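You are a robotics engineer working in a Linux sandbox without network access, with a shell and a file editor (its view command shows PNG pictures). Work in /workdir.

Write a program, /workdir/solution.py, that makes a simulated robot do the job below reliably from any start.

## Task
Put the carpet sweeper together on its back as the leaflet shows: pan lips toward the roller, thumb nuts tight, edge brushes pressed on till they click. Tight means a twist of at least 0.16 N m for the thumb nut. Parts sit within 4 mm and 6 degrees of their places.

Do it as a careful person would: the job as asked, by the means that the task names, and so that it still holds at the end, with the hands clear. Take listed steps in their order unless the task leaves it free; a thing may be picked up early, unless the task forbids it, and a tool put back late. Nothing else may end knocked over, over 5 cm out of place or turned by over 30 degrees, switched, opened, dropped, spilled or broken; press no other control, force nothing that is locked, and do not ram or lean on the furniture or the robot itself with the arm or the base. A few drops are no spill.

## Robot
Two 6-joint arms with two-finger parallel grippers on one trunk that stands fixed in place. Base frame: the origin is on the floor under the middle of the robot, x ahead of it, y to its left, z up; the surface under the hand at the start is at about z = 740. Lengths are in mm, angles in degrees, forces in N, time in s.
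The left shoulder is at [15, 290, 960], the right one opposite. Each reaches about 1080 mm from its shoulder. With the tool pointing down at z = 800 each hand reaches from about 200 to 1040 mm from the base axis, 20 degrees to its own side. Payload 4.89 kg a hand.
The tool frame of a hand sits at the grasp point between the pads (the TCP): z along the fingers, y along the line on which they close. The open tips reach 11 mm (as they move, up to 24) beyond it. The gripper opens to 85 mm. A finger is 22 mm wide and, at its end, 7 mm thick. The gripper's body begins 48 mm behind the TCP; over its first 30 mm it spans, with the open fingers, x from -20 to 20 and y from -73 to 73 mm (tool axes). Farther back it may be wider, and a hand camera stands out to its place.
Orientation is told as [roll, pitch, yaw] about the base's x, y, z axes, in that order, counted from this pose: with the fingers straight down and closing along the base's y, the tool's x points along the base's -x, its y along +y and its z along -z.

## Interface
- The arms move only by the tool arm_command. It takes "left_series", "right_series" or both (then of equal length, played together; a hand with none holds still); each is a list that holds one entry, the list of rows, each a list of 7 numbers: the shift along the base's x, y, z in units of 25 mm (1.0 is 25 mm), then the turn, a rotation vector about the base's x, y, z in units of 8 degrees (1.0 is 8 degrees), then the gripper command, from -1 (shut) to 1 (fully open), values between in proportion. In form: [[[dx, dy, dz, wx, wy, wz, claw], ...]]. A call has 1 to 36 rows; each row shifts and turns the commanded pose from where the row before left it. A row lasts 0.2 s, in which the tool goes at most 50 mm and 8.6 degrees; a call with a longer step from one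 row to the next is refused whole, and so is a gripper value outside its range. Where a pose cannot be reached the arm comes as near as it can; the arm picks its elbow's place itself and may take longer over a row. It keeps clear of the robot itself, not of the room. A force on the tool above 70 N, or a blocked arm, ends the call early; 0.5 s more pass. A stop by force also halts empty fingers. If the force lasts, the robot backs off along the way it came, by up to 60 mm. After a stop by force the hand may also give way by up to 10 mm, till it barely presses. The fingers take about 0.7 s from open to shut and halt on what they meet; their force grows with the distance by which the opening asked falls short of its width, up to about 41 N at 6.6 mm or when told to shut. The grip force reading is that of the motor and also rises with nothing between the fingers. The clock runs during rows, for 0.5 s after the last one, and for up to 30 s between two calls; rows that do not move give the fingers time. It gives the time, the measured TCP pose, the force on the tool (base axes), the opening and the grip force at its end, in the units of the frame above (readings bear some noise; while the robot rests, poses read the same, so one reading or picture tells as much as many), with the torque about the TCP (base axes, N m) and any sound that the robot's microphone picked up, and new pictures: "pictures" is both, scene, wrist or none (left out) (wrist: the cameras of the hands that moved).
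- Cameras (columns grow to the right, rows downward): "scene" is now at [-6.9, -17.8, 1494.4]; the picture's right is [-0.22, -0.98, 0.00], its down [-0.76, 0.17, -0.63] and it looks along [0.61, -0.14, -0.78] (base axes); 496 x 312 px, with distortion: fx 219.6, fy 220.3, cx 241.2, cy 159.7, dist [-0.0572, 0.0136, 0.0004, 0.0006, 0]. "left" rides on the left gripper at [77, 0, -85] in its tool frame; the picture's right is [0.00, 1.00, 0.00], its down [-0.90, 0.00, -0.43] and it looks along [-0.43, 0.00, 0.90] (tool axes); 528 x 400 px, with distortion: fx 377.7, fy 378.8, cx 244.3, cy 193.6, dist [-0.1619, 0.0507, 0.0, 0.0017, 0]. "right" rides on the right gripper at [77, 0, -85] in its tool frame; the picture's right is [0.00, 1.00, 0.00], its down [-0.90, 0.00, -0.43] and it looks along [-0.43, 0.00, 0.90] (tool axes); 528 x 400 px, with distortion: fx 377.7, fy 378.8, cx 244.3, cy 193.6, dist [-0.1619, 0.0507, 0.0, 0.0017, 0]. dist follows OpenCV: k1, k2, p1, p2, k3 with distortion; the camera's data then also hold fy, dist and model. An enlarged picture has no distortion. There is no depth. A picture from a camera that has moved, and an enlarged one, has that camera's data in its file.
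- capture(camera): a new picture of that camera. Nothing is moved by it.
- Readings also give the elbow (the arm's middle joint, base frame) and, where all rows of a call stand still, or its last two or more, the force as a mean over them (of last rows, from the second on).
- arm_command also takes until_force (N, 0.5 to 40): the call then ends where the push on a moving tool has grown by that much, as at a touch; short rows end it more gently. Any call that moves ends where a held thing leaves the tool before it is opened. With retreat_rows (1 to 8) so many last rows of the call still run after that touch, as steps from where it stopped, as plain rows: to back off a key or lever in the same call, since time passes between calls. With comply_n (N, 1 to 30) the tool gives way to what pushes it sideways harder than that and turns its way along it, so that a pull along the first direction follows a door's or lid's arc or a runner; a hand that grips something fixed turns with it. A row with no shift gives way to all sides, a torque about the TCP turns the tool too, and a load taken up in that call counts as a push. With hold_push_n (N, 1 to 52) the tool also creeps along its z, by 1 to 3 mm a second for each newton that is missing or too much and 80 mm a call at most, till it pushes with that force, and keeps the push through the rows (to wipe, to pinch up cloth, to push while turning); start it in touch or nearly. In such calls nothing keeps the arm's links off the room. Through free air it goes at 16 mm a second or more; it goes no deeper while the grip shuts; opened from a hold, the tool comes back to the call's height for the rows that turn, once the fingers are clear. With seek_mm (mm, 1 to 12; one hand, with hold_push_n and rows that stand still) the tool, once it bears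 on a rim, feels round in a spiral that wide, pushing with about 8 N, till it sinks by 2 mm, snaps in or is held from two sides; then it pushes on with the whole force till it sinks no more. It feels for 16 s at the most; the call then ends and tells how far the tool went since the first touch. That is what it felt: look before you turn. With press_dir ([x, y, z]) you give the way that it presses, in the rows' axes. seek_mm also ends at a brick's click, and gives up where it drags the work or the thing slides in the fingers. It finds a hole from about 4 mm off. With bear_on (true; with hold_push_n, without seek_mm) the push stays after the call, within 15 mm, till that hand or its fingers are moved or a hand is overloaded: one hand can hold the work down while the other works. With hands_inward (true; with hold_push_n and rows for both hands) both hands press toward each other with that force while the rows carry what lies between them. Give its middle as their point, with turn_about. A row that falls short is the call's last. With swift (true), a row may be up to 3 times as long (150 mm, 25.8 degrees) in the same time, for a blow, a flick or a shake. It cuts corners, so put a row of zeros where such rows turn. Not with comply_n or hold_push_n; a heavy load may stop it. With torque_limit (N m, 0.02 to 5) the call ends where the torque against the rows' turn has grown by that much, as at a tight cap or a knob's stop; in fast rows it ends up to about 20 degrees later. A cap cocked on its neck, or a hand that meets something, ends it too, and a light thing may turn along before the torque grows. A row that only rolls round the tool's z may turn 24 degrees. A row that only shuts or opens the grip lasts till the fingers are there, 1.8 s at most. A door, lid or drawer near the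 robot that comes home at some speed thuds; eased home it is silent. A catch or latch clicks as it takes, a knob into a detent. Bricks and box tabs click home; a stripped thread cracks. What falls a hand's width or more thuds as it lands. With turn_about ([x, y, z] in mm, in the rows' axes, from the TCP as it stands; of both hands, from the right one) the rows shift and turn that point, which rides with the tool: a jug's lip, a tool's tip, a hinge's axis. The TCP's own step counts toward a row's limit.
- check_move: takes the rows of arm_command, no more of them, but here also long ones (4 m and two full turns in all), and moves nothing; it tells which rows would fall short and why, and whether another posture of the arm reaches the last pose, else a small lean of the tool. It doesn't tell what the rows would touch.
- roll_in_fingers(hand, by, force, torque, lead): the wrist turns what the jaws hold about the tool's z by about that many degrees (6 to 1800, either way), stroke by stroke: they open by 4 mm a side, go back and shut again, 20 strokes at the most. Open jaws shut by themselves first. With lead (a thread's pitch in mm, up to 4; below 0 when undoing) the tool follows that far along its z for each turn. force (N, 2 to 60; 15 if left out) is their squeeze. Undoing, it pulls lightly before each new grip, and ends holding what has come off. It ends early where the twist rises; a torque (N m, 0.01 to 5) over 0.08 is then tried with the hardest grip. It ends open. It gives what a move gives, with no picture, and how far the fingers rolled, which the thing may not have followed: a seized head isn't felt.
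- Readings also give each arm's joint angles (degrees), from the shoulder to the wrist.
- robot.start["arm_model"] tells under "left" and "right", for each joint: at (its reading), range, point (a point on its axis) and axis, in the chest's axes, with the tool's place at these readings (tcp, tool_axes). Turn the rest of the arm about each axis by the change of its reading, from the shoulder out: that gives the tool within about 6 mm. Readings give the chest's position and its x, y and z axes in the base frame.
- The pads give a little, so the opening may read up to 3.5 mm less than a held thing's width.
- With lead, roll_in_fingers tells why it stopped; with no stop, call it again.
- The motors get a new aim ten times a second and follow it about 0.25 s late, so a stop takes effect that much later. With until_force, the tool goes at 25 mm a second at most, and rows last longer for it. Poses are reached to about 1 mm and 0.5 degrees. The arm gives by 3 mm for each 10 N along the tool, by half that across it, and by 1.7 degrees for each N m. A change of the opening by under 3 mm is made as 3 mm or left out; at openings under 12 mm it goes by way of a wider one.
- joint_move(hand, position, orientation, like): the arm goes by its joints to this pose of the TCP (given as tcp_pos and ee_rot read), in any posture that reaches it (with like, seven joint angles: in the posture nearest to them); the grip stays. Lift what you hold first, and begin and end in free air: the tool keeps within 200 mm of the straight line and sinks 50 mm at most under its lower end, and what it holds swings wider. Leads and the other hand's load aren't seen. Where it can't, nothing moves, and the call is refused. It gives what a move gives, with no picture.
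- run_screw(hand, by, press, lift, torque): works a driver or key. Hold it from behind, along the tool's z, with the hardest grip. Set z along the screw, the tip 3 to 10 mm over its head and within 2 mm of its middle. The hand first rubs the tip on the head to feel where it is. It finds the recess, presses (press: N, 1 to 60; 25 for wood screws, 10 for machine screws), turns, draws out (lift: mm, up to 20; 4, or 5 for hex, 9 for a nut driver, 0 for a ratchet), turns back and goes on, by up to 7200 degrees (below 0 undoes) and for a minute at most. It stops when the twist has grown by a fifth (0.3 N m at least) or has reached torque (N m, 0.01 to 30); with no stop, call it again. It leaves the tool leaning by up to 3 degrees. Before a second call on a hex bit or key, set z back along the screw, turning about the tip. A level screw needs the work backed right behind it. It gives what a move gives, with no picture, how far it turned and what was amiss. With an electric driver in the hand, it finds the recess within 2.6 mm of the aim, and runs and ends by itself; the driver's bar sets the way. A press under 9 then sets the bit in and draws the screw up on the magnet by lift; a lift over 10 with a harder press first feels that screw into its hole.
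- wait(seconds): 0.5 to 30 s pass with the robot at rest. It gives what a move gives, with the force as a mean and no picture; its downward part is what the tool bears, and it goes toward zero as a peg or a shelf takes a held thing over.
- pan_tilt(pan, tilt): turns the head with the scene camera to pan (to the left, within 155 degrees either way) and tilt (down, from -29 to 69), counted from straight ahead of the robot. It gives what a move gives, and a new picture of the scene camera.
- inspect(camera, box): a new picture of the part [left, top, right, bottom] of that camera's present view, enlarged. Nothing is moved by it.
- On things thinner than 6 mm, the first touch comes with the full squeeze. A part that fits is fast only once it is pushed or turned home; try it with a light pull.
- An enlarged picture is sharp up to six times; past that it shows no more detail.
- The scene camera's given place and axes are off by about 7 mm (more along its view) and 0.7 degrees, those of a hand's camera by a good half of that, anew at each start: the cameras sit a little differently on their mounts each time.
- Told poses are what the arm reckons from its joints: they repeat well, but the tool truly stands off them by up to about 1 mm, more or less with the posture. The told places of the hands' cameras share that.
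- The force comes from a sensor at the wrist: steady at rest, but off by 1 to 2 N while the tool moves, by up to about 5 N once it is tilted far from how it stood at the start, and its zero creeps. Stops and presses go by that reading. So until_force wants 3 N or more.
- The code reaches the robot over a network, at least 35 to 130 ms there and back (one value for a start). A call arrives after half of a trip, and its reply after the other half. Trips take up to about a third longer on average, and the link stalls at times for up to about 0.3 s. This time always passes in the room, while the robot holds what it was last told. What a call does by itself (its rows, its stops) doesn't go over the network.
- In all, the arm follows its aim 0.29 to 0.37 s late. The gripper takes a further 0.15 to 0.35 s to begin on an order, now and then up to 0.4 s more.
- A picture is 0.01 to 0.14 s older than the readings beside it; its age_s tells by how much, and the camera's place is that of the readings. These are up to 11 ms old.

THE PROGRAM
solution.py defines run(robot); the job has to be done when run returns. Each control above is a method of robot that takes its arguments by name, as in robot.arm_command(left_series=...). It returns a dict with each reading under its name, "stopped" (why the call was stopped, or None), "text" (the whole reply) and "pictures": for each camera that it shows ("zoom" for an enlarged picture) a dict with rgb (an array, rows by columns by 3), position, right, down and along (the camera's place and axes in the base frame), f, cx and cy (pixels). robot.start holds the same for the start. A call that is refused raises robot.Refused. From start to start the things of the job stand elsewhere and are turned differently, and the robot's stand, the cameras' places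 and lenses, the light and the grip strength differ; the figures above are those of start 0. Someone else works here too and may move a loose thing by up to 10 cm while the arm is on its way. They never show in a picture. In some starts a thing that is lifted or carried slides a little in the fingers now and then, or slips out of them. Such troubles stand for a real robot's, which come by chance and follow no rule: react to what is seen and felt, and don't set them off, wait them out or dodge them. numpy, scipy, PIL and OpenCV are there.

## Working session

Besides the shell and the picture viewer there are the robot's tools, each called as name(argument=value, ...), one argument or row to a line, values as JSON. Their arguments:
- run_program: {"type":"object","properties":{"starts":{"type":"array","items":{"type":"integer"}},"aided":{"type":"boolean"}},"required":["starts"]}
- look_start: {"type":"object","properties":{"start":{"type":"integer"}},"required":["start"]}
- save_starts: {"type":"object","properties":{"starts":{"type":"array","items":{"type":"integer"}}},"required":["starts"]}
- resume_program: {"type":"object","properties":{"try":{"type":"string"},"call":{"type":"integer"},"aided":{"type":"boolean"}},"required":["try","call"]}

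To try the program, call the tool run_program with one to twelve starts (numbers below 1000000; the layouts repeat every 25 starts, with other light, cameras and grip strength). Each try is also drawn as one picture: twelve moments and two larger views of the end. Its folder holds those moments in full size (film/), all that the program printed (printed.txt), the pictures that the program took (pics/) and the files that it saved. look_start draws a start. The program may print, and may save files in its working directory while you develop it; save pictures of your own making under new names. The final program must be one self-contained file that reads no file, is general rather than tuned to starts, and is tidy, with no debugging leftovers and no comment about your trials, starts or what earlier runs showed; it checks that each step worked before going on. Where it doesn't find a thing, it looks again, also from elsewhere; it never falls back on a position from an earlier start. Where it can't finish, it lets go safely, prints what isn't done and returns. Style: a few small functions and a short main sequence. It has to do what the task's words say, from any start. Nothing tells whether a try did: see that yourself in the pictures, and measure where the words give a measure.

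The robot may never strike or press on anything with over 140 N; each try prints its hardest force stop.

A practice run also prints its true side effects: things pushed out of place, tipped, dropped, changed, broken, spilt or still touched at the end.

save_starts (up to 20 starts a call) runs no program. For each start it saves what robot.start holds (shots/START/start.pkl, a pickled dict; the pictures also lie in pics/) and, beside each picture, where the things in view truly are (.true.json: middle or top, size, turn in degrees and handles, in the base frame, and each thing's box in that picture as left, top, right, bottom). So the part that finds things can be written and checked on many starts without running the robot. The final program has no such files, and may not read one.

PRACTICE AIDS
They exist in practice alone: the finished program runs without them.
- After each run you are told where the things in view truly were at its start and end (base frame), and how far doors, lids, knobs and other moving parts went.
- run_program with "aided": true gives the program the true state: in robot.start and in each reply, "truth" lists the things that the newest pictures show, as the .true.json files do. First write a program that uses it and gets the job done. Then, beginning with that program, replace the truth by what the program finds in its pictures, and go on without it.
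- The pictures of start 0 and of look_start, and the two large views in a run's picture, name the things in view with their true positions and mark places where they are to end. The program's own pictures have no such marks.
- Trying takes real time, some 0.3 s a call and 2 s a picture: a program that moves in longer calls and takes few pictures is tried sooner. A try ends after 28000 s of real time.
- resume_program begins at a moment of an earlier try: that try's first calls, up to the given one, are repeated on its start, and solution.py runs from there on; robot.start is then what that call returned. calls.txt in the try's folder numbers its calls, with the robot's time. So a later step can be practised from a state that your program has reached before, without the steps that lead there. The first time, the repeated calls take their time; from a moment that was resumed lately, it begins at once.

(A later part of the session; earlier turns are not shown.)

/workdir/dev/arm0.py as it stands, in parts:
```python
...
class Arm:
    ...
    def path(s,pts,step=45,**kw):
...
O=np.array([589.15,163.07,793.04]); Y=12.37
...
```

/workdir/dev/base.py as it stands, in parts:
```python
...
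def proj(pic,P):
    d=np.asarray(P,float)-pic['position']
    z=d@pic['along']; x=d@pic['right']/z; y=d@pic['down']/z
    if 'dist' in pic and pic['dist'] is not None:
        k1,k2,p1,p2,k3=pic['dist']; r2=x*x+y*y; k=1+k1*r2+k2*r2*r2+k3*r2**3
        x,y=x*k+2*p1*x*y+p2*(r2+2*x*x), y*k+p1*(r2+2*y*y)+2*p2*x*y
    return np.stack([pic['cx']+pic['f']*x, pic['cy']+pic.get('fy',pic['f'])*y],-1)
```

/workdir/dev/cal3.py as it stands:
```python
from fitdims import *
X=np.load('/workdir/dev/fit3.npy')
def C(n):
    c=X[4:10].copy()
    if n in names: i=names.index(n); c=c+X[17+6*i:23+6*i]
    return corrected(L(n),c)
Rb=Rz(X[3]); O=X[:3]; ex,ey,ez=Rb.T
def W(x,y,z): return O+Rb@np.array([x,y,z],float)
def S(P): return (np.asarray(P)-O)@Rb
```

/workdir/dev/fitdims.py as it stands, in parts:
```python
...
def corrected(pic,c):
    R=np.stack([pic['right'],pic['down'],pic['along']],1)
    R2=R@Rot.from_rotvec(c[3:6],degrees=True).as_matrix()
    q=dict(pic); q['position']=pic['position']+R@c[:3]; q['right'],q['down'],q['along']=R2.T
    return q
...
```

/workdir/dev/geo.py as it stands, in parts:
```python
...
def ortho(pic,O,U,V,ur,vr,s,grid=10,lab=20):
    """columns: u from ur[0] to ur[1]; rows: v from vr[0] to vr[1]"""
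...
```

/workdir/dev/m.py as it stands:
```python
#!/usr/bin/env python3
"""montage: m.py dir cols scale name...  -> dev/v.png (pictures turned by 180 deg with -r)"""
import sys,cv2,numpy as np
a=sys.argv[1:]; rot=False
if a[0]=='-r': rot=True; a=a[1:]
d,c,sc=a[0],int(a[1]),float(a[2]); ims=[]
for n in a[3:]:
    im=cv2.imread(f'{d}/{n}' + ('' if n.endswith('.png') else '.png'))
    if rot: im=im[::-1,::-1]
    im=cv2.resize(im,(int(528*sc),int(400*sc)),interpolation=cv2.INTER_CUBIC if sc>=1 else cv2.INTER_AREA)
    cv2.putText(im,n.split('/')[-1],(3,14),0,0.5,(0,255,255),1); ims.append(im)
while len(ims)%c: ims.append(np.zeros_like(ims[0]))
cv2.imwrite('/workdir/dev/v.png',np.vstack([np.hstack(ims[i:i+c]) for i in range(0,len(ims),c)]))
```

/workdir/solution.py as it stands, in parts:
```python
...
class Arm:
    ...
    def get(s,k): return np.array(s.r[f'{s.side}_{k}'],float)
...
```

```bash
cd /workdir; grep -v -E "^(up|over|lift|wheel|    sweeper)" runs/009_start3/printed.txt | cut -c1-600 | sed -n '4,$p' | grep -v "w 12.0\|grip 22";  dev/m.py runs/009_start3 4 0.8 wiper_hand wiper_over wiper_post cover0_hand cover0_over cover1_post nut0_pre nut0_hand nut0_over nut0_roll0 nut1_over nut1_roll0
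```

```text
grip 64 t 23.9 [649.  176.7 796.6] [  0.   -0.1 -77.7] F [0.  0.3 0.7] T [-0.05  0.    0.  ] w 64.9 0.0 []
    dust pan [  76.5 -299.4  -24. ] -90.37 0
    dust pan [ 61.2  -0.2 -20. ] -90.37 0
pan2 down t 35.8 [ 728.1 -112.6  792.6] [  0.    0.5 -77.2] F [-0.1 -0.1  0.3] T [-0.01 -0.01 -0.01] w 80.8 0.0 []
grip 0 t 37.9 [ 728.1 -112.6  792.7] [  0.    0.5 -77.2] F [ 0.1 -0.3  0.5] T [ 0.02  0.02 -0.01] w 56.1 49.6 []
seat want 796.0 t 53.5 [530.2 150.2 796.7] [ -0.1   0.4 102.6] F [-0.1 -0.5  1.4] T [ 0.04  0.02 -0.04] w 56.1 49.7 ['stopped in row 14 (right hand): touch']
grip 64 t 54.8 [530.2 150.1 796.6] [ -0.1  -0.1 102.6] F [ 0.  -0.1  0.5] T [-0.01  0.01 -0.01] w 64.9 0.1 []
    dust pan [-60.6  -0.1 -20. ] 89.63 0
    dust pan [ 61.2  -0.2 -20. ] -90.37 0
roller down t 69.5 [ 547.9 -147.6  792.9] [  0.1   0.4 -77.4] F [ 0.  -0.3  0.7] T [0.01 0.02 0.01] w 64.9 0.1 []
grip 0 t 71.6 [ 548.  -147.6  793.2] [  0.2   0.4 -77.7] F [-0.3 -0.4  3.2] T [-0.02  0.02  0.01] w 49.6 49.8 []
seat want 810.1 t 83.5 [589.3 163.6 808.5] [  0.   -0.2 -77.7] F [0.  0.  1.1] T [-0.04  0.04 -0.01] w 49.6 49.2 ['stopped in row 14 (right hand): touch']
grip 55 t 84.8 [589.2 163.5 808.3] [  0.   -0.2 -77.7] F [-0.2 -0.1  0.3] T [-0.04  0.04 -0.03] w 55.2 0.1 []
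    brush roller [  0.1   0.9 -10. ] -90.37 11
wiper down t 94.7 [ 471.1 -169.1  795.3] [  0.    0.3 -77.7] F [0.1 0.1 0.8] T [-0.02  0.03 -0.01] w 25.2 0.0 []
grip 0 t 96.2 [ 471.1 -169.2  794.9] [  0.    0.3 -77.7] F [0.  0.1 0.7] T [-0.04  0.02 -0.01] w 2.7 44.5 []
seat want 813.4 t 108.2 [682.4 183.8 830.2] [ -0.3   0.  -77.7] F [ 0.2  0.5 -0.7] T [-0.01  0.03  0.01] w 2.7 44.3 ['stopped in row 11 (right hand): touch']
grip 14 t 109.5 [682.2 183.  830.8] [ -0.3   0.  -77.7] F [0.3 0.2 0. ] T [-0.05  0.06 -0.02] w 14.1 0.1 []
    wiper strip [95.  -0.4 -2. ] -90.37 0
cover0 down t 220.8 [421.3 444.7 777. ] [  0.    0.1 102.5] F [-0.5 -0.2  0.1] T [ 0.03 -0.07  0.01] w 60.9 0.0 []
grip 0 t 222.9 [421.2 444.7 777.2] [  0.    0.1 102.5] F [-0.1 -0.1  0.1] T [0.02 0.   0.01] w 44.7 48.7 []
seat want 815.0 t 235.6 [611.3  62.9 823.9] [-0.1 -0.2 12.3] F [-0.4 -0.1  0.2] T [ 0.02 -0.05  0.01] w 44.7 49.1 ['stopped in row 13 (left hand): touch']
grip 52 t 236.9 [611.3  63.  823.9] [-0.1 -0.2 12.4] F [-0.5  0.   0.3] T [ 0.02 -0.06  0.02] w 51.7 0.2 []
    axle cover [  -0.1 -102.4    1. ] -90.37 0
    axle cover [-182.9  310.3  -33. ] -0.3699999999999992 0
cover1 down t 247.1 [344.3 427.7 776.5] [ -0.4   0.1 102.3] F [-1.2 -0.4  0.3] T [ 0.07 -0.17  0.02] w 59.6 0.2 []
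grip 0 t 249.2 [344.3 427.7 776.7] [ -0.4   0.  102.3] F [-1.5 -0.5  0.3] T [ 0.07 -0.21  0.01] w 44.7 49.6 []
seat want 815.0 t 258.5 [567.8 263.4 823.9] [-0.2  0.  12.4] F [-0.5 -0.2  0.7] T [-0.04 -0.08  0.01] w 44.7 49.4 ['stopped in row 13 (left hand): touch']
grip 52 t 259.8 [567.7 263.3 823.9] [-0.2  0.1 12.4] F [-0.2 -0.7 -0.2] T [ 0.11 -0.02  0.  ] w 51.7 0.1 []
    axle cover [  -0.1 -102.4    1. ] -90.37 0
    axle cover [ -0.  103.3   1. ] -90.37 0
grip 0 t 271.9 [435.4 276.8 776.1] [ 0.1 -0.2 12.4] F [-0.7 -0.8  0.2] T [ 0.13 -0.08  0.01] w 22.5 49.6 []
nut touch want 832.0 t 281.7 [484.8 246.1 827.7] [-0.3  0.  12.4] F [-0.6 -0.7  1.2] T [ 0.14 -0.09  0.  ] w 21.6 50.1 ['stopped in row 8 (left hand): touch']
roll t 346.1 [485.4 245.9 825.5] [  -0.7   -0.5 -158. ] F [-0.1 -0.5  0.6] T [ 0.08 -0.01  0.01] w 32.3 0.0 ['fingers rolled: 1070.0', 'strokes: 7']
['right_elbow', 'chest position', 'chest axes', 'head pan, tilt', 'fingers rolled', 'strokes', 'truth', 'pictures']
    thumb nut [-84.  103.3  11. ] -148.37 0
    thumb nut [ 19.5 206.5 -38. ] -140.37 0
    thumb nut [-29.9 205.1 -38. ] 101.63 0
    thumb nut [-242.5  188.2  -42. ] -93.37 90
roll t 407.3 [486.  246.  823.9] [  -1.     0.4 -157.8] F [-0.3 -0.7  0.2] T [ 0.1  -0.02  0.01] w 32.3 0.0 ['fingers rolled: 900.0', 'strokes: 6']
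['right_elbow', 'chest position', 'chest axes', 'head pan, tilt', 'fingers rolled', 'strokes', 'truth', 'pictures']
    thumb nut [-84.  103.3   9. ] 32.63 0
    thumb nut [ 19.5 206.5 -38. ] -140.37 0
    thumb nut [-29.9 205.1 -38. ] 101.63 0
    thumb nut [-242.5  188.2  -42. ] -93.37 90
roll t 441.6 [485.4 246.1 824.2] [ 0.8  0.3 -1.3] F [-1.1  0.1 -0.1] T [-0.01 -0.15  0.  ] w 32.3 0.1 ['fingers rolled: 182.0', 'strokes: 4', 'stopped: the twist at the wrist rose to the torque asked for']
['right_elbow', 'chest position', 'chest axes', 'head pan, tilt', 'fingers rolled', 'strokes', 'truth', 'pictures']
    thumb nut [-84.  103.3   9. ] -173.37 0
    thumb nut [ 19.5 206.5 -38. ] -140.37 0
    thumb nut [-29.9 205.1 -38. ] 101.63 0
    thumb nut [-242.5  188.2  -42. ] -93.37 90
grip 0 t 449.8 [563.9 369.2 776. ] [ 0.1 -0.1 12.5] F [-0.5  0.5  0.6] T [-0.01 -0.08  0.01] w 22.9 49.5 []
nut touch want 832.0 t 457.7 [649.7 281.8 831. ] [ 0.  -0.1 12.5] F [-0.8 -0.2  0.3] T [ 0.05 -0.11  0.  ] w 22.9 50.0 ['stopped in row 7 (left hand): touch']
roll t 520.9 [649.7 282.1 829.6] [  -0.5    0.3 -148. ] F [-0.8 -0.7  0.6] T [ 0.12 -0.1   0.  ] w 34.4 0.1 ['fingers rolled: 1060.0', 'strokes: 7']
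['right_elbow', 'chest position', 'chest axes', 'head pan, tilt', 'fingers rolled', 'strokes', 'truth', 'pictures']
    thumb nut [-84.  103.3   9. ] -173.37 0
    thumb nut [ 83.9 103.3  12. ] -125.37 0
    thumb nut [-29.9 205.1 -38. ] 101.63 0
    thumb nut [-242.5  188.2  -42. ] -93.37 90
roll t 582.5 [649.  282.4 828.1] [   0.     0.8 -148.1] F [-0.3 -0.7  0.3] T [ 0.11 -0.05  0.  ] w 34.0 0.1 ['fingers rolled: 900.0', 'strokes: 6']
['right_elbow', 'chest position', 'chest axes', 'head pan, tilt', 'fingers rolled', 'strokes', 'truth', 'pictures']
    thumb nut [-84.  103.3   9. ] -172.37 0
    thumb nut [ 84.2 104.3  10. ] 42.63 0
    thumb nut [-29.9 205.1 -38. ] 101.63 0
    thumb nut [-242.5  188.2  -42. ] -93.37 90
roll t 619.7 [648.7 282.1 827.8] [  0.7   0.7 -99.5] F [-0.4 -0.8  1.1] T [ 0.12 -0.06  0.  ] w 32.3 0.0 ['fingers rolled: 320.0', 'strokes: 4', 'stopped: the twist at the wrist rose to the torque asked for']
['right_elbow', 'chest position', 'chest axes', 'head pan, tilt', 'fingers rolled', 'strokes', 'truth', 'pictures']
    thumb nut [-84.  103.3   9. ] -172.37 0
    thumb nut [ 84.2 104.3   9. ] 43.63 0
    thumb nut [-29.9 205.1 -38. ] 101.63 0
    thumb nut [-242.5  188.2  -42. ] -93.37 90
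```

View /workdir/dev/v.png

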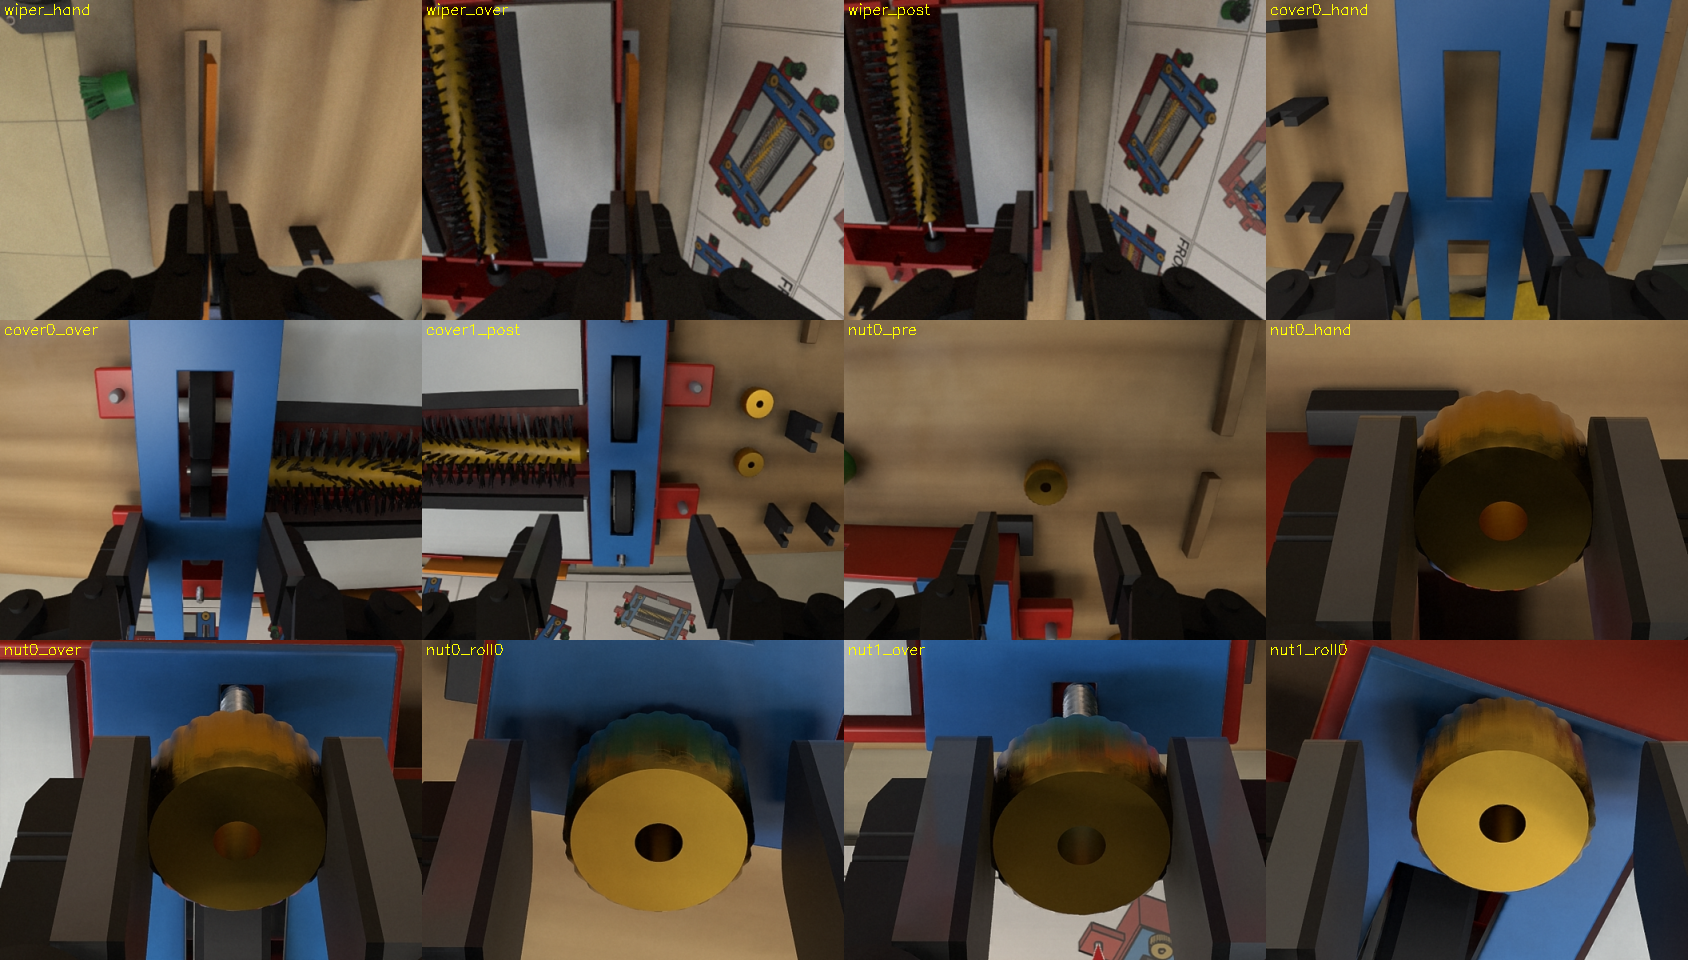

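```bash
cd /workdir
cat > dev/truthframe.py <<'E'
import json,numpy as np
def Rz2(a): a=np.radians(a); return np.array([[np.cos(a),-np.sin(a)],[np.sin(a),np.cos(a)]])
def things(s):
    out=[]
    for c in ('scene','left','right'):
        for t in json.load(open(f'/workdir/shots/{s}/pics/000_{c}.true.json'))['things']:
            if not any(o['name']==t['name'] and np.allclose(o['centre'],t['centre'],atol=2) for o in out): out.append(t)
    return out
def frame(T):
    Wh=np.array([t['centre'][:2] for t in T if t['name']=='sweeper wheel']); ro=[t for t in T if t['name']=='brush roller'][0]; wi=[t for t in T if t['name']=='wiper strip'][0]
    A=np.array([[30,311],[-106.6,-294.1],[-186.5,-299.1]]); Bm=np.array([Wh.mean(0),ro['centre'][:2],wi['centre'][:2]])
    a,b=A-A.mean(0),Bm-Bm.mean(0); y=np.degrees(np.arctan2((a[:,0]*b[:,1]-a[:,1]*b[:,0]).sum(),(a*b).sum()))
    return Bm.mean(0)-Rz2(y)@A.mean(0),y
E
python3 - <<'E'
import sys; sys.path.insert(0,'/workdir/dev')
from truthframe import *
for s in range(20):
    T=things(s); O,y=frame(T)
    f=lambda t: '(%d,%d,%d%s)'%(*np.round((np.array(t['centre'][:2])-O)@Rz2(y)),t['centre'][2],(' T%d'%t['tilt']) if t['tilt'] else '')
    print(s,O.round(),round(y,1),'PAN',*[f(t)+'y%d'%((t['yaw']-y+270)%360-180) for t in T if t['name']=='dust pan'],'NUT',*[f(t) for t in T if t['name']=='thumb nut'],'BR',*[f(t) for t in T if t['name']=='edge brush'])
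    if s in(5,9,13,17): print('      ',*[t['name'][:6]+f(t) for t in T if t['name'] in('sweeper wheel','axle cover','brush roller','wiper strip')])
from cal3 import *
# leaflet plane from two views
a=corrected(L('leaf','runs/003_start3'),X[4:10]); b=corrected(L('leaf','runs/004_start3'),X[4:10])
sift=cv2.SIFT_create(); ka,da=sift.detectAndCompute(a['rgb'],None); kb,db=sift.detectAndCompute(b['rgb'],None)
def und(p,uv):
    K=np.array([[p['f'],0,p['cx']],[0,p['fy'],p['cy']],[0,0,1]]); return cv2.undistortPoints(np.array([[uv]],float),K,p['dist'],P=K)[0,0]
P=[]
for m,n in cv2.BFMatcher().knnMatch(da,db,k=2):
    if m.distance<.7*n.distance:
        ua,ub=ka[m.queryIdx].pt,kb[m.trainIdx].pt; p=tri([(a,und(a,ua)),(b,und(b,ub))])
        if np.linalg.norm(proj(a,p)-ua)<1: P.append(S(p))
P=np.array(P); P=P[(P[:,0]>125)&(P[:,0]<500)]; print(len(P),np.polyfit(P[:,2],P[:,0],1),P.min(0),P.max(0))
E
```

```text
0 [ 634. -159.] -13.7 PAN (112,-314,769)y86 (-16,-299,769)y0 NUT (-127,98,755) (-204,140,755) (-236,200,752 T42) (64,199,755) BR (-138,-97,763) (-190,69,763)
1 [ 620. -185.] -13.6 PAN (180,-327,760)y-10 (-16,-299,769)y0 NUT (-33,211,755) (-235,50,751 T33) (-236,274,751 T31) (-235,136,751 T33) BR (-181,86,763) (-210,-59,763)
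2 [ 615. -151.] -7.7 PAN (163,-323,766 T4)y71 (-11,-269,769)y172 NUT (-238,109,751 T28) (-170,117,755) (-235,355,751 T34) (-239,9,746) BR (-246,-124,752 T81) (-153,13,763)
3 [589. 163.] 12.4 PAN (77,-299,769)y0 (-15,-299,769)y0 NUT (-126,144,755) (19,207,755) (-30,205,755) (-243,188,751 T90) BR (-208,-171,763) (-134,24,763)
4 [712. -37.] 3.2 PAN (171,-295,766 T4)y70 (-15,-299,769)y0 NUT (82,203,755) (-37,208,755) (-204,188,755) (-241,285,746) BR (-132,47,763) (-225,-130,763)
5 [614.  46.] -1.5 PAN (158,-288,766 T5)y80 (-16,-299,769)y0 NUT (72,187,755) (-153,175,755) (-133,93,755) (-235,235,752 T36) BR (-221,-151,763) (-226,-234,763)
       brush (-106,-294,780 T11) sweepe(72,361,780 T11) sweepe(73,261,780 T11) sweepe(-12,361,780 T11) sweepe(-13,261,780 T11) axle c(-103,311,760) axle c(-183,311,760) wiper (-187,-299,767)
6 [610. -24.] 3.0 PAN (163,-317,766 T4)y103 (-16,-299,769)y0 NUT (-243,179,746) (-126,146,755) (-171,132,755) (-197,89,755) BR (-215,28,763) (-139,-26,763)
7 [700. -97.] -14.8 PAN (139,-326,767 T6)y132 (-16,-299,769)y0 NUT (3,191,755) (78,205,755) (-215,94,755) (-240,251,746) BR (-150,-119,763) (-148,20,763)
8 [ 762. -136.] -9.1 PAN (151,-319,767 T5)y-113 (-16,-299,769)y0 NUT (-138,171,755) (48,191,755) (-13,210,755) (-199,189,755) BR (-244,-31,752 T81) (-218,-170,763)
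9 [690.  29.] 1.2 PAN (121,-332,769)y170 (-16,-299,769)y0 NUT (46,195,755) (-241,247,746) (-171,170,755) (-217,94,755) BR (-174,-9,763) (-246,-209,752 T81)
       brush (-106,-294,780 T11) sweepe(72,361,780 T11) sweepe(73,261,780 T11) sweepe(-13,361,780 T11) sweepe(-12,261,780 T11) axle c(-103,311,760) axle c(-183,311,760) wiper (-187,-299,767)
10 [609. -93.] -4.2 PAN (105,-336,769)y168 (-16,-299,769)y0 NUT (-18,205,755) (-220,92,755) (-202,155,755) (-238,196,746) BR (-132,-15,763) (-253,-281,752 T83)
11 [702. -39.] -3.0 PAN (198,-361,764 T10)y-47 (-16,-299,769)y0 NUT (-234,195,751 T34) (-240,294,746) (-194,171,755) (-215,122,755) BR (-129,38,763) (-224,1,763)
12 [685. 144.] 9.9 PAN (134,-353,768 T8)y-149 (-16,-299,769)y0 NUT (44,189,755) (-129,132,755) (-236,322,751 T30) (-234,91,752 T36) BR (-138,65,763) (-219,-113,763)
13 [ 724. -130.] -14.4 PAN (161,-298,766 T4)y-65 (-15,-299,769)y0 NUT (-171,150,755) (-2,205,755) (-214,174,755) (-211,130,755) BR (-129,-141,763) (-219,-171,763)
       brush (-106,-294,780 T11) sweepe(72,361,780 T11) sweepe(72,261,780 T11) sweepe(-12,361,780 T11) sweepe(-12,261,780 T11) axle c(-103,311,760) axle c(-183,311,760) wiper (-187,-299,767)
14 [614. -44.] 0.3 PAN (132,-319,768 T7)y144 (-17,-298,769)y0 NUT (-138,171,755) (84,190,755) (-240,162,751 T90) (-196,89,755) BR (-202,26,763) (-123,-68,763)
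15 [ 619. -141.] -3.4 PAN (169,-333,766 T4)y-135 (-16,-299,769)y0 NUT (74,200,755) (-235,180,751 T35) (-235,88,751 T36) (-237,323,751 T31) BR (-246,-11,752 T81) (-145,7,763)
16 [674. 158.] 12.3 PAN (128,-329,768 T11)y-164 (-15,-299,769)y0 NUT (-242,103,746) (-150,101,755) (-78,186,755) (-191,165,755) BR (-128,-74,763) (-245,-273,752 T81)
17 [ 744. -148.] -13.2 PAN (114,-308,769)y-106 (-18,-334,769)y0 NUT (-171,188,755) (-240,60,746) (-179,126,755) (-237,338,751 T32) BR (-134,-75,763) (-226,-79,763)
       brush (-107,-294,780 T11) sweepe(73,361,780 T11) sweepe(72,261,780 T11) sweepe(-12,361,780 T11) sweepe(-13,261,780 T11) axle c(-103,311,760) axle c(-183,310,760) wiper (-187,-299,767)
18 [ 585. -148.] -12.5 PAN (141,-354,767 T5)y-107 (-16,-298,769)y0 NUT (-16,200,755) (-124,190,755) (-236,282,751 T33) (-242,180,751 T90) BR (-144,31,763) (-225,-155,763)
19 [705.  28.] 4.3 PAN (142,-343,767 T5)y64 (-15,-299,769)y0 NUT (-240,10,746) (-237,348,751 T31) (-133,113,755) (-239,201,746) BR (-194,-47,763) (-221,-207,763)
298 [  0.57698842 179.08978772] [ 157.12789013 -166.83268772  -49.01019075] [285.07759299 210.81482023 182.96232206]
```

```bash
cd /workdir
python3 - <<'E'
import sys,glob; sys.path.insert(0,'/workdir/dev')
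from cal3 import *
nm=set()
for f in glob.glob('runs/009_start3/*.pkl'):
    p=pickle.load(open(f,'rb')); nm|={t['name'] for t in p['truth'] or []}
print(nm, len(L('nut1_roll0','runs/009_start3')['truth']))
# peg top, ear top, board edges
a=C('q0_z2.5'); b=C('sideL_z1.8'); c=C('front_z2.5')
ims=[ortho(c,W(-44,0,0),ey,ez,(170,120),(10,-30),10,grid=5,lab=10), ortho(b,W(0,148,0),ex,ez,(70,20),(10,-30),10,grid=5,lab=10), ortho(a,W(0,0,-12),ey,ex,(170,120),(-24,-64),10,grid=5,lab=10)]
w=C('wheel_z3.5'); cv=C('cover_z1.7')
im2=[ortho(w,W(-12.5,261,-13),ey,ex,(30,-30),(30,-30),8,grid=5,lab=10), ortho(cv,W(-103,311,-31),ey,ex,(100,-27.5),(30,-30),8,grid=5,lab=10)]
A=np.hstack(ims); Bm=np.hstack(im2)
cv2.imwrite('dev/v.png',np.vstack([A[:,:1500],Bm[:,:1500]]))
E
```

```text
{'axle cover', 'thumb nut', 'edge brush', 'brush roller', 'sweeper wheel', 'dust pan', 'wiper strip'} 16
```

View /workdir/dev/v.png

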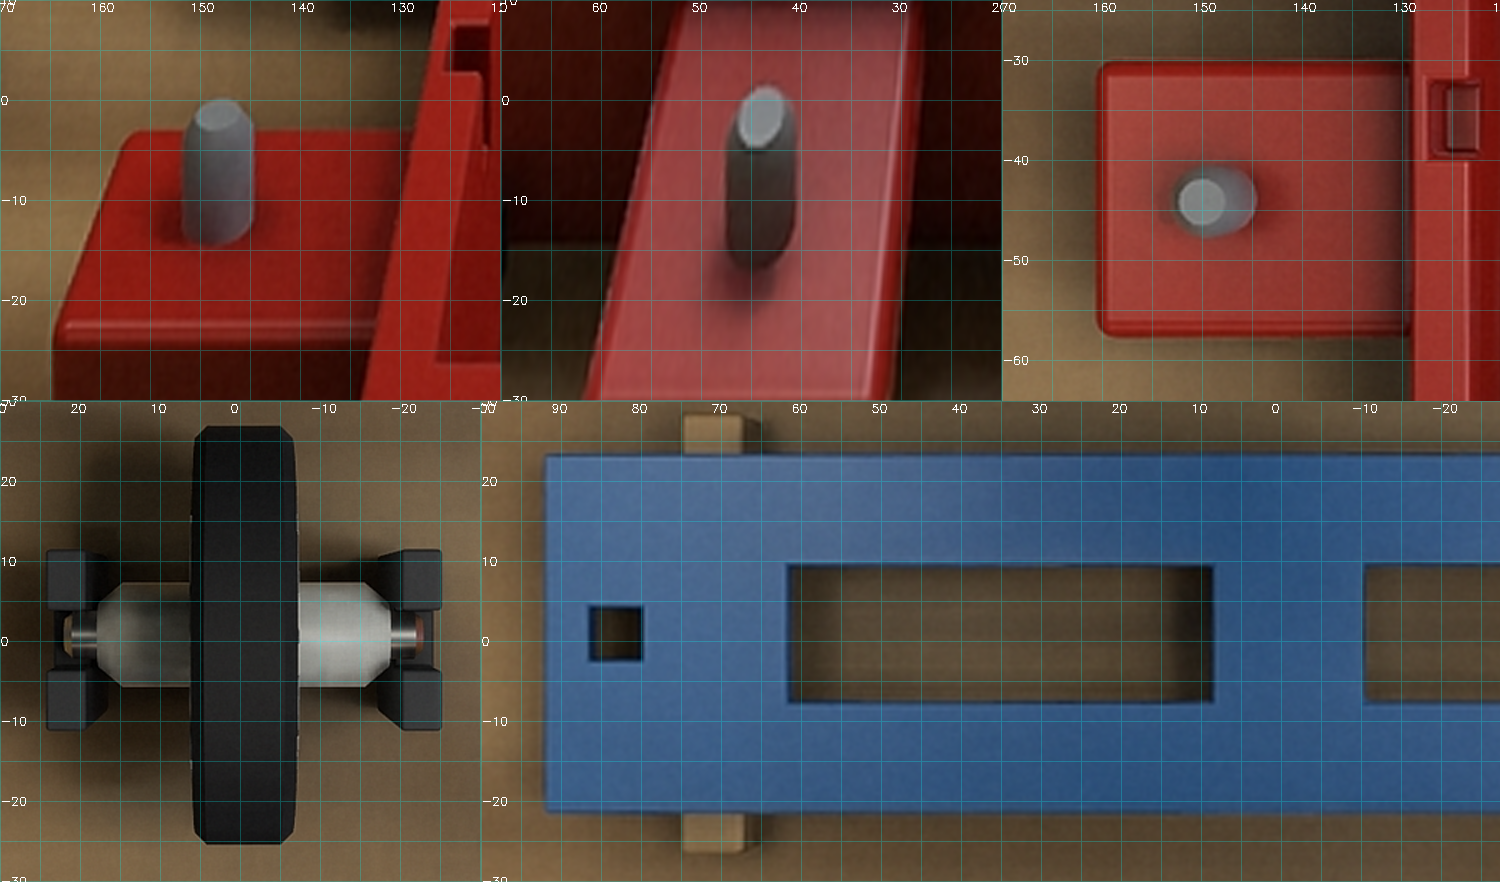

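```bash
cd /workdir
mkdir -p dev/src; cat > dev/src/10_base.py <<'E'
"""Puts the carpet sweeper together, step by step as its leaflet shows.

Poses are 4 x 4 matrices in the shell's frame: the origin is in the middle of its upper rim, x points
to the wiper's side, y to the left and z up. Lengths are in mm, angles in degrees. A hand's pose is that
of its TCP: the fingers point along -z and close along y, and the camera sits on the -x side.
"""
from dataclasses import dataclass
from itertools import product

import cv2
import numpy as np
from numpy.linalg import inv, norm
from scipy.ndimage import map_coordinates
from scipy.optimize import least_squares
from scipy.spatial.transform import Rotation

RIM_OVER_FLOOR = 793.0
BOARD, TABLE = -44.0, -53.0
TRAVEL_HEIGHT = 95.0
SIDES = {"left": 1, "right": -1}


class Failed(Exception):
    """A step that cannot be finished."""


# ---------------------------------------------------------------- geometry

def pose(x=0, y=0, z=0, roll=0, pitch=0, yaw=0):
    matrix = np.eye(4)
    matrix[:3, :3] = Rotation.from_euler("xyz", [roll, pitch, yaw], degrees=True).as_matrix()
    matrix[:3, 3] = x, y, z
    return matrix


def numbers(matrix):
    """The six numbers of a pose."""
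    return np.r_[matrix[:3, 3], Rotation.from_matrix(matrix[:3, :3]).as_euler("xyz", degrees=True)]


def apply(matrix, points):
    return np.asarray(points, float) @ matrix[:3, :3].T + matrix[:3, 3]


def unit(vectors):
    return vectors / np.maximum(norm(vectors, axis=-1, keepdims=True), 1e-9)


def wrap(angle, period=360):
    return (angle + period / 2) % period - period / 2


def bearing(vector):
    return np.degrees(np.arctan2(vector[1], vector[0]))


def block(xs, ys, zs):
    return np.array(list(product(xs, ys, zs)), float)


def ring(radius, height, count=32):
    turn = np.linspace(0, 2 * np.pi, count, endpoint=False)
    return np.c_[radius * np.cos(turn), radius * np.sin(turn), np.full(count, float(height))]


def lathe(*profile):
    """Corners of a round body about z, from (radius, height) pairs."""
    return np.vstack([ring(radius, height) for radius, height in profile])


def loop(corners):
    return np.stack([corners, np.roll(corners, -1, 0)], 1)


def rectangle(x0, x1, y0, y1, z):
    return loop(np.array([[x0, y0, z], [x1, y0, z], [x1, y1, z], [x0, y1, z]], float))


def mirrored(segments):
    return np.vstack([np.array(segments, float) * [sx, sy, 1] for sx, sy in product((1, -1), repeat=2)])


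def dots(segments, spacing):
    """Points spread evenly along segments, each with its segment's direction."""
    along = segments[:, 1] - segments[:, 0]
    ends = np.r_[0, np.cumsum(norm(along, axis=1))]
    at = np.arange(spacing / 2, ends[-1], spacing)
    which = np.searchsorted(ends, at) - 1
    direction = unit(along[which])
    return segments[which, 0] + direction * (at - ends[which])[:, None], direction


def tip_reach(opening):
    """How far the finger tips stand out past the TCP; they swing on 57.5 mm links."""
    return np.sqrt(57.5 ** 2 - (opening / 2 - 5.5) ** 2) - 33


E
cat > dev/src/20_view.py <<'E'
# ---------------------------------------------------------------- pictures

def finger_bodies(opening):
    """Corners of the pads and links of both fingers, in the hand's frame."""
    gap, tip = opening / 2, -tip_reach(opening)
    pad = block((-11.5, 11.5), (gap - 0.3, gap + 8), (tip - 0.3, tip + 38))
    back = block((-9, 9), (gap, gap + 13.5), (tip + 5, tip + 38))
    link = np.vstack([block((-15, 15), (gap, gap + 16), (tip + 37,)), block((-20, 20), (2, 25), (50,))])
    knuckle = block((-9, 9), (gap + 5, gap + 34), (tip + 42, 50))
    return [body * [1, side, 1] for body in (pad, back, link, knuckle) for side in (1, -1)]


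class View:
    """A picture with its camera's pose and lens."""

    def __init__(self, picture, frame, mount=np.eye(4)):
        self.rgb = np.asarray(picture["rgb"])
        self.told = np.eye(4)
        self.told[:3] = np.c_[picture["right"], picture["down"], picture["along"], picture["position"]]
        self.camera = inv(frame) @ self.told @ mount
        self.focal = np.array([picture["f"], picture.get("fy", picture["f"])])
        self.centre = np.array([picture["cx"], picture["cy"]])
        self.lens = np.array(picture.get("dist", np.zeros(5)), float)
        self.size = np.array(self.rgb.shape[1::-1])
        self.clear = np.ones(self.rgb.shape[:2], np.uint8)
        self.smooth = cv2.GaussianBlur(self.rgb.astype(np.float32), (0, 0), 0.8)

    def pixels(self, seen):
        """Where points given in the camera's frame lie in the picture."""
        x, y = (np.clip(seen[..., i] / np.maximum(seen[..., 2], 1), -9, 9) for i in (0, 1))
        k1, k2, p1, p2, _ = self.lens
        r2 = x * x + y * y
        scale = 1 + k1 * r2 + k2 * r2 * r2
        bent = [x * scale + 2 * p1 * x * y + p2 * (r2 + 2 * x * x), y * scale + p1 * (r2 + 2 * y * y) + 2 * p2 * x * y]
        return np.stack(bent, -1) * self.focal + self.centre

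    def project(self, points):
        return self.pixels(apply(inv(self.camera), points))

    def on_level(self, pixels, height):
        """The points at that height which show at these pixels."""
        flat = (np.reshape(pixels, (-1, 1, 2)) - self.centre) / self.focal
        rays = np.c_[cv2.undistortPoints(flat, np.eye(3), self.lens)[:, 0], np.ones(len(flat))] @ self.camera[:3, :3].T
        return self.camera[:3, 3] + rays * (height - self.camera[2, 3]) / np.minimum(rays[:, 2:], -0.05)

    def fill(self, image, corners, value):
        cv2.fillConvexPoly(image, cv2.convexHull(np.round(self.project(corners) * 8).astype(np.int32)), value, shift=3)

    def shows(self, pixels, margin=3):
        """Which of these pixels are inside the picture and not behind a finger."""
        inside = np.all((pixels >= margin) & (pixels < self.size - margin - 1), -1)
        column, row = np.moveaxis(np.clip(np.round(pixels), 0, self.size - 1).astype(int), -1, 0)
        return inside & (self.clear[row, column] > 0)


def sample(image, pixels):
    layers = np.atleast_3d(image)
    where = [pixels[..., 1], pixels[..., 0]]
    return np.stack([map_coordinates(layers[..., i], where, order=1, mode="nearest") for i in range(layers.shape[2])], -1)


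def ramp(value, low, high):
    return np.clip((value - low) / (high - low), 0, 1)


def channels(view):
    return np.moveaxis(view.smooth + 3, -1, 0)


def red(view):
    r, g, b = channels(view)
    return ramp(g / r, 0.62, 0.48) * ramp((g - b) / r, 0.2, 0.12)


def find_edges(view, image, seen, ahead, reach):
    """For model points in the camera's frame: the strongest edge across each, its normal, and which were found."""
    at = view.pixels(seen)
    along = unit(view.pixels(ahead) - at)
    normal = along[:, ::-1] * [-1, 1]
    steps = np.linspace(-reach - 1, reach + 1, int(4 * reach) + 5)
    line = at[:, None] + normal[:, None] * steps[:, None]
    profile = sum(sample(image, line + along[:, None] * shift) for shift in (-1.5, 0, 1.5)) / 3
    slope = norm(np.gradient(profile, steps, axis=1), axis=2)
    best = np.argmax(slope * np.exp(-0.5 * (steps / reach) ** 2), 1).clip(1, len(steps) - 2)
    before, peak, after = (slope[np.arange(len(at)), best + i] for i in (-1, 0, 1))
    offset = steps[best] + (steps[1] - steps[0]) * 0.5 * (before - after) / np.minimum(before + after - 2 * peak, -1e-6)
    found = (peak >= before) & (peak >= after) & (peak > 0.16)
    edge = at + normal * np.where(found, offset, 0)[:, None]
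    return edge, normal, found & view.shows(edge), view.shows(at)


def fit_edges(views, to_cameras, outline, guess, spread, reaches):
    """Moves a model till its outline lies on the pictures' edges; gives its numbers and the share that fits.

    to_cameras(numbers) gives the model's pose in each camera, outline(view, that pose) its points and directions.
    """
    spread = np.asarray(spread, float)
    best = guess = np.asarray(guess, float)
    images = [np.sqrt(view.smooth) for view in views]
    for reach in reaches:
        matches, shown = [], 0
        for view, image, placed in zip(views, images, to_cameras(best)):
            points, directions = outline(view, placed)
            edge, normal, found, visible = find_edges(
                view, image, apply(placed, points), apply(placed, points + 0.2 * directions), reach)
            matches.append((points[found], edge[found], normal[found]))
            shown += visible.sum()

        def gaps(trial):
            return np.concatenate([((view.pixels(apply(placed, points)) - edge) * normal).sum(1)
                                   for view, placed, (points, edge, normal) in zip(views, to_cameras(trial), matches)])

        def cost(trial, scale=reach / 4):
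            gap = gaps(trial) / scale
            return np.r_[np.sign(gap) * np.sqrt(np.log1p(gap ** 2)), (trial - guess) / spread]

        best = least_squares(cost, best, x_scale=spread, max_nfev=8).x
    return best, np.sum(abs(gaps(best)) < reaches[-1] / 2) / max(shown, 20)


E
cat > dev/src/30_hand.py <<'E'
# ---------------------------------------------------------------- hands

class Hand:
    """One arm with its gripper and camera. Each keeps its own idea of where the shell is."""

    def __init__(self, robot, side, frame):
        self.robot, self.side, self.frame = robot, side, frame
        self.reply = robot.start
        self.mount = np.eye(4)
        self.opening = 85.0
        self.aim = self.measured()
        self.parked = False

    def read(self, name):
        return np.array(self.reply[f"{self.side}_{name}"], float)

    def measured(self):
        return np.r_[self.read("tcp_pos"), self.read("ee_rot")]

    def pose(self):
        return inv(self.frame) @ pose(*self.measured())

    def width(self):
        return float(self.read("grip_width"))

    def slack(self, target):
        """How much farther the arm could stretch than this pose needs."""
        placed = self.frame @ target
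        base = np.add(self.robot.start["arm_model"][self.side]["point"][0], self.robot.start["chest position"])
        wrist = apply(placed, [0, 0, 242]) - base
        outward = np.array([*unit(wrist[:2]), 0])
        lean = np.arctan2(-placed[:3, 2] @ outward, placed[2, 2])
        radial = np.sqrt(max(wrist[:2] @ wrist[:2] - 133 ** 2, 0))
        return 817 - np.hypot(radial - 100 * np.cos(lean), wrist[2] - 100 * np.sin(lean))

    def command(self, rows, **options):
        claw = float(np.clip(self.opening / 42.5 - 1, -1, 1))
        series = [[*map(float, row), claw] for row in rows]
        self.reply = self.robot.arm_command(**{f"{self.side}_series": [series]}, **options)
        return self.reply["stopped"]

    def move(self, *targets, step=45.0, **options):
        """Goes through the poses in straight lines; gives the reason if it was stopped on the way."""
        self.parked = False
        way = [self.aim]
        for target in targets:
            goal = numbers(self.frame @ target)
            change = goal - way[-1]
            count = int(np.ceil(max(norm(change[:3]) / step, norm(change[3:]) / 8, 1)))
            way.extend(np.linspace(way[-1], goal, count + 1)[1:])
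        way = np.array(way)
        turns = Rotation.from_euler("xyz", way[:, 3:], degrees=True)
        rows = np.c_[np.diff(way[:, :3], axis=0) / 25, (turns[1:] * turns[:-1].inv()).as_rotvec(degrees=True) / 8]
        for first in range(0, len(rows), 36):
            stopped = self.command(rows[first:first + 36], **options)
            if stopped:
                self.aim = self.measured()
                return stopped
        self.aim = way[-1]
        if not options:
            self.aim = self.aim + 0.3 * np.clip(self.measured() - self.aim, -2, 2)
        return None

    def travel(self, target):
        """Goes to a pose over the top of everything, and round the leaflet that stands behind the shell."""
        here = self.pose()
        height = max(TRAVEL_HEIGHT, min(here[2, 3], target[2, 3]))
        way = [here.copy(), target.copy()]
        for point in way:
            point[2, 3] = max(point[2, 3], height)
        if norm(here[:2, 3] - target[:2, 3]) > 120:
            way[1:1] = [pose(70 - point[0, 3]) @ point for point in way if point[0, 3] > 100]
        return self.move(*way, target)

    def grip(self, opening):
        self.opening = opening
        self.command([np.zeros(6)])
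        return self.width()

    def park(self):
        if not self.parked:
            self.travel(inv(self.frame) @ pose(340, 600 * SIDES[self.side], 1030))
            self.parked = True

    def view(self, picture):
        view = View(picture, self.frame, self.mount)
        for body in finger_bodies(self.width()):
            view.fill(view.clear, apply(self.pose(), body), 0)
        return view

    def look(self):
        self.reply = self.robot.capture(camera=self.side)
        return self.view(self.reply["pictures"][self.side])

    def zoom(self, points):
        """An enlarged picture that takes in these points."""
        lens = self.robot.start["pictures"][self.side]
        whole = View(lens, np.eye(4))
        camera = inv(pose(*np.r_[self.robot.start[f"{self.side}_tcp_pos"], self.robot.start[f"{self.side}_ee_rot"]]))
        pixels = whole.pixels(apply(inv(self.pose() @ camera @ whole.told @ self.mount), points))
        low, high = pixels.min(0), pixels.max(0)
        half = whole.size / 2 * np.clip(np.max((high - low) / whole.size), 0.2, 0.98)
        middle = np.clip((low + high) / 2, half, whole.size - half)
        self.reply = self.robot.inspect(camera=self.side, box=[int(v) for v in (*(middle - half), *(middle + half))])
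        return self.view(self.reply["pictures"]["zoom"])


E
cat > dev/src/40_shell.py <<'E'
# ---------------------------------------------------------------- the shell

RIM = dots(mirrored([
    [(93, 68, 0), (93, 125, 0)], [(0, 127.75, 0), (90, 127.75, 0)], [(76.3, 87, 0), (76.3, 120, 0)],
    [(90.4, 35, 0), (90.4, 76, 0)],
    *([(x0, y, 0), (x1, y, 0)] for y in (80.3, 83.7, 122.35) for x0, x1 in ((7, 30), (44, 74)))]), 4.0)


def rough_shell(view):
    """Pose of the shell in the view's frame, by matching its red shape from above, and how well that fits."""
    cell, low, high = 4.0, np.array([250, -600]), np.array([1100, 600])
    grid = np.stack(np.meshgrid(*(np.arange(a, b, cell) for a, b in zip(low, high)), indexing="ij"), -1)
    pixels = view.project(np.dstack([grid, np.full(grid.shape[:2], RIM_OVER_FLOOR - 8)]))
    redness = ((sample(red(view), pixels)[..., 0] - 0.4) * view.shows(pixels)).astype(np.float32)
    around = np.stack(np.meshgrid(*[np.arange(-50, 51) * cell] * 2, [0], indexing="ij"), -1)[:, :, 0]
    found = []
    for yaw in range(-45, 46, 2):
        x, y, _ = abs(np.moveaxis(apply(pose(yaw=-yaw), around), -1, 0))
        inside = (x < 93) & (y < 128) | (abs(x - 44) < 14) & (y < 161)
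        border = (x < 125) & (y < 165) & ~inside
        score = cv2.filter2D(redness, -1, np.float32(inside / inside.sum() - border / border.sum()),
                             borderType=cv2.BORDER_CONSTANT)
        found.append((score.max(), yaw, grid.reshape(-1, 2)[score.argmax()]))
    score, yaw, middle = max(found, key=lambda match: match[0])
    return pose(*middle, RIM_OVER_FLOOR, yaw=yaw), score


def find_shell(robot):
    """The shell's rough pose in the base frame, from the head's camera."""
    picture = robot.start["pictures"]["scene"]
    for pan, tilt in ((0, 50), (25, 50), (-25, 50), (0, 35), (None, None)):
        frame, score = rough_shell(View(picture, np.eye(4)))
        if score > 0.5:
            return frame
        if pan is not None:
            picture = robot.pan_tilt(pan=pan, tilt=tilt)["pictures"]["scene"]
    raise Failed("the shell was not found")


def fit_shell(views, frame, mount, loose, reaches):
    """Fits the shell's rim in the views, and with it how the camera sits on its hand."""
    def to_cameras(trial):
        shell = frame @ pose(*trial[:3], yaw=trial[3])
        return [inv(view.told @ mount @ pose(*trial[4:])) @ shell for view in views]

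    spread = [15, 15, 3, 3] + [4 * loose] * 3 + [0.4 * loose] * 3
    best, share = fit_edges(views, to_cameras, lambda view, placed: RIM, np.zeros(10), spread, reaches)
    return frame @ pose(*best[:3], yaw=best[3]), mount @ pose(*best[4:]), share


def calibrate(hand):
    """Looks at the shell with the hand turned, lowered and leaning, to place both it and the camera."""
    side = SIDES[hand.side]
    hand.opening = 85
    views = []
    for stand in (pose(-75, 25 * side, 200), pose(-25, 45 * side, 160, yaw=90 * side), pose(-25, 45 * side, 160, yaw=-90 * side),
                  pose(-40, 45 * side, 85), pose(-110, 30 * side, 110, pitch=-28), pose(-45, 45 * side, 170, pitch=14)):
        hand.travel(stand)
        views.append(hand.zoom(block((-100, 100), (-135, 135), (0,))))
    return views


E
cat > dev/hook.py <<'E'
# ---- dev hooks
import pickle as _pickle, time as _time
np.set_printoptions(precision=2, suppress=True, linewidth=200)
_T0=_time.time()
def DUMP(name, obj): _pickle.dump(obj, open(name+'.pkl','wb'))
_view0=Hand.view
def _view(self,picture):
    v=_view0(self,picture); v.raw=dict(picture=picture,frame=self.frame,mount=self.mount,measured=self.measured(),width=self.width(),truth=self.reply.get('truth'),side=self.side); return v
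Hand.view=_view
E
cat > dev/collect.py <<'E'
def run(robot):
    frame=find_shell(robot); print('shell',numbers(frame))
    H={s:Hand(robot,s,frame) for s in SIDES}
    truth=robot.start['truth']; D={}
    T=[(t['name'],apply(inv(frame),t['centre']),t) for t in truth]
    H['right'].park()
    for s,h in H.items():
        D['cal_'+s]=[v.raw for v in calibrate(h)]
        print(s,'cal done',h.reply['t'],_time.time()-_T0)
        D['sur_'+s]=[]
        for x,y in ((0,280),(-200,200)):
            h.travel(pose(x,y*SIDES[s],230)); D['sur_'+s].append(h.look().raw)
        seen=set()
        for i,(n,p,t) in enumerate(T):
            if (p[1]>-20)!=(s=='left'): continue
            if n in('thumb nut','edge brush'):
                if n=='thumb nut' and not t['tilt'] and (n,t['centre'][2]) in seen: continue
                seen.add((n,t['centre'][2])); vs=[]
                for yaw in (-40,40):
                    h.travel(pose(*p[:2],p[2]+85,yaw=yaw)); vs.append(h.zoom(p+block((-30,30),(-30,30),(0,))).raw)
            else:
                if n in seen and n!='dust pan': continue
                seen.add(n)
                yaw=wrap(t['yaw']-numbers(frame)[5]+(90 if n in('axle cover','sweeper wheel') else 0),180)
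                Ln=max(t['size']); G=pose(*p,yaw=yaw)
                h.travel(G@pose(-max(0,Ln/2-45),0,90+Ln*.25)); vs=[h.zoom(apply(G,block((-Ln/2-20,Ln/2+20),(-50,50),(10,)))).raw]
            D[f'{n}_{i}']=dict(views=vs,truth=t)
        h.park()
    DUMP('data',D); print('real',_time.time()-_T0)
E
cat > dev/build.sh <<'E'
#!/bin/bash
# build.sh [extra files]: solution.py = src + extras ; dev/sol.py = src
cd /workdir; cat dev/src/*.py > dev/sol.py; cat dev/src/*.py "$@" > solution.py; python3 -m py_compile solution.py
E
chmod +x dev/build.sh; dev/build.sh dev/hook.py dev/collect.py
python3 - <<'E'
import sys,pickle,time; sys.path.insert(0,'/workdir/dev')
from sol import *
from truthframe import things,frame
for s in range(20):
    d=pickle.load(open(f'shots/{s}/start.pkl','rb')); t=time.time()
    f,sc=rough_shell(View(d['pictures']['scene'],np.eye(4))); O,y=frame(things(s)); n=numbers(f)
    print(s,np.round(n[:2]-O),round(n[5]-y,1),round(float(sc),2),end=' | ')
print(time.time()-t)
ims=[]
for n in ('fing85','fing45','fing20','fing0'):
    p=pickle.load(open(f'runs/006_start3/{n}.pkl','rb')); w=float(n[4:])
    X=np.load('dev/fit3.npy'); v=View(p,np.eye(4),pose(*X[4:10]))
    for b in finger_bodies(w): v.fill(v.clear,apply(pose(421.6,198.4,898.7,0,.1,12.9),b),0)
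    im=p['rgb'][...,::-1].copy(); im=np.clip(im*1.8,0,255).astype(np.uint8); cs,_=cv2.findContours(1-v.clear,cv2.RETR_LIST,cv2.CHAIN_APPROX_NONE); cv2.drawContours(im,cs,-1,(0,255,0),1); ims.append(im[200:])
cv2.imwrite('dev/v.png',np.vstack([np.hstack(ims[:2]),np.hstack(ims[2:])]))
E
```

```text
0 [-12.  11.] 0.7 0.76 | 1 [-10.  -7.] 0.6 0.73 | 2 [-1.  3.] 0.7 0.75 | 3 [-11.  13.] 0.6 0.75 | 4 [-26.   9.] -0.2 0.77 | 5 [-16.   2.] -1.5 0.81 | 6 [-4. -0.] 2.0 0.76 | 7 [14.  5.] -0.2 0.7 | 8 [-16.  -0.] 0.1 0.74 | 9 [-4. 19.] 1.8 0.72 | 10 [ 1. -3.] -0.8 0.75 | 11 [-16.  -1.] -0.0 0.79 | 12 [-11.  12.] 1.1 0.71 | 13 [-6.  6.] -0.6 0.77 | 14 [-12.   8.] 0.7 0.78 | 15 [-9.  5.] 0.4 0.79 | 16 [ 8. 10.] 0.7 0.68 | 17 [18. -4.] 0.2 0.66 | 18 [-19.  -4.] 1.5 0.78 | 19 [-19.   8.] -1.3 0.74 | 0.1696181297302246
```

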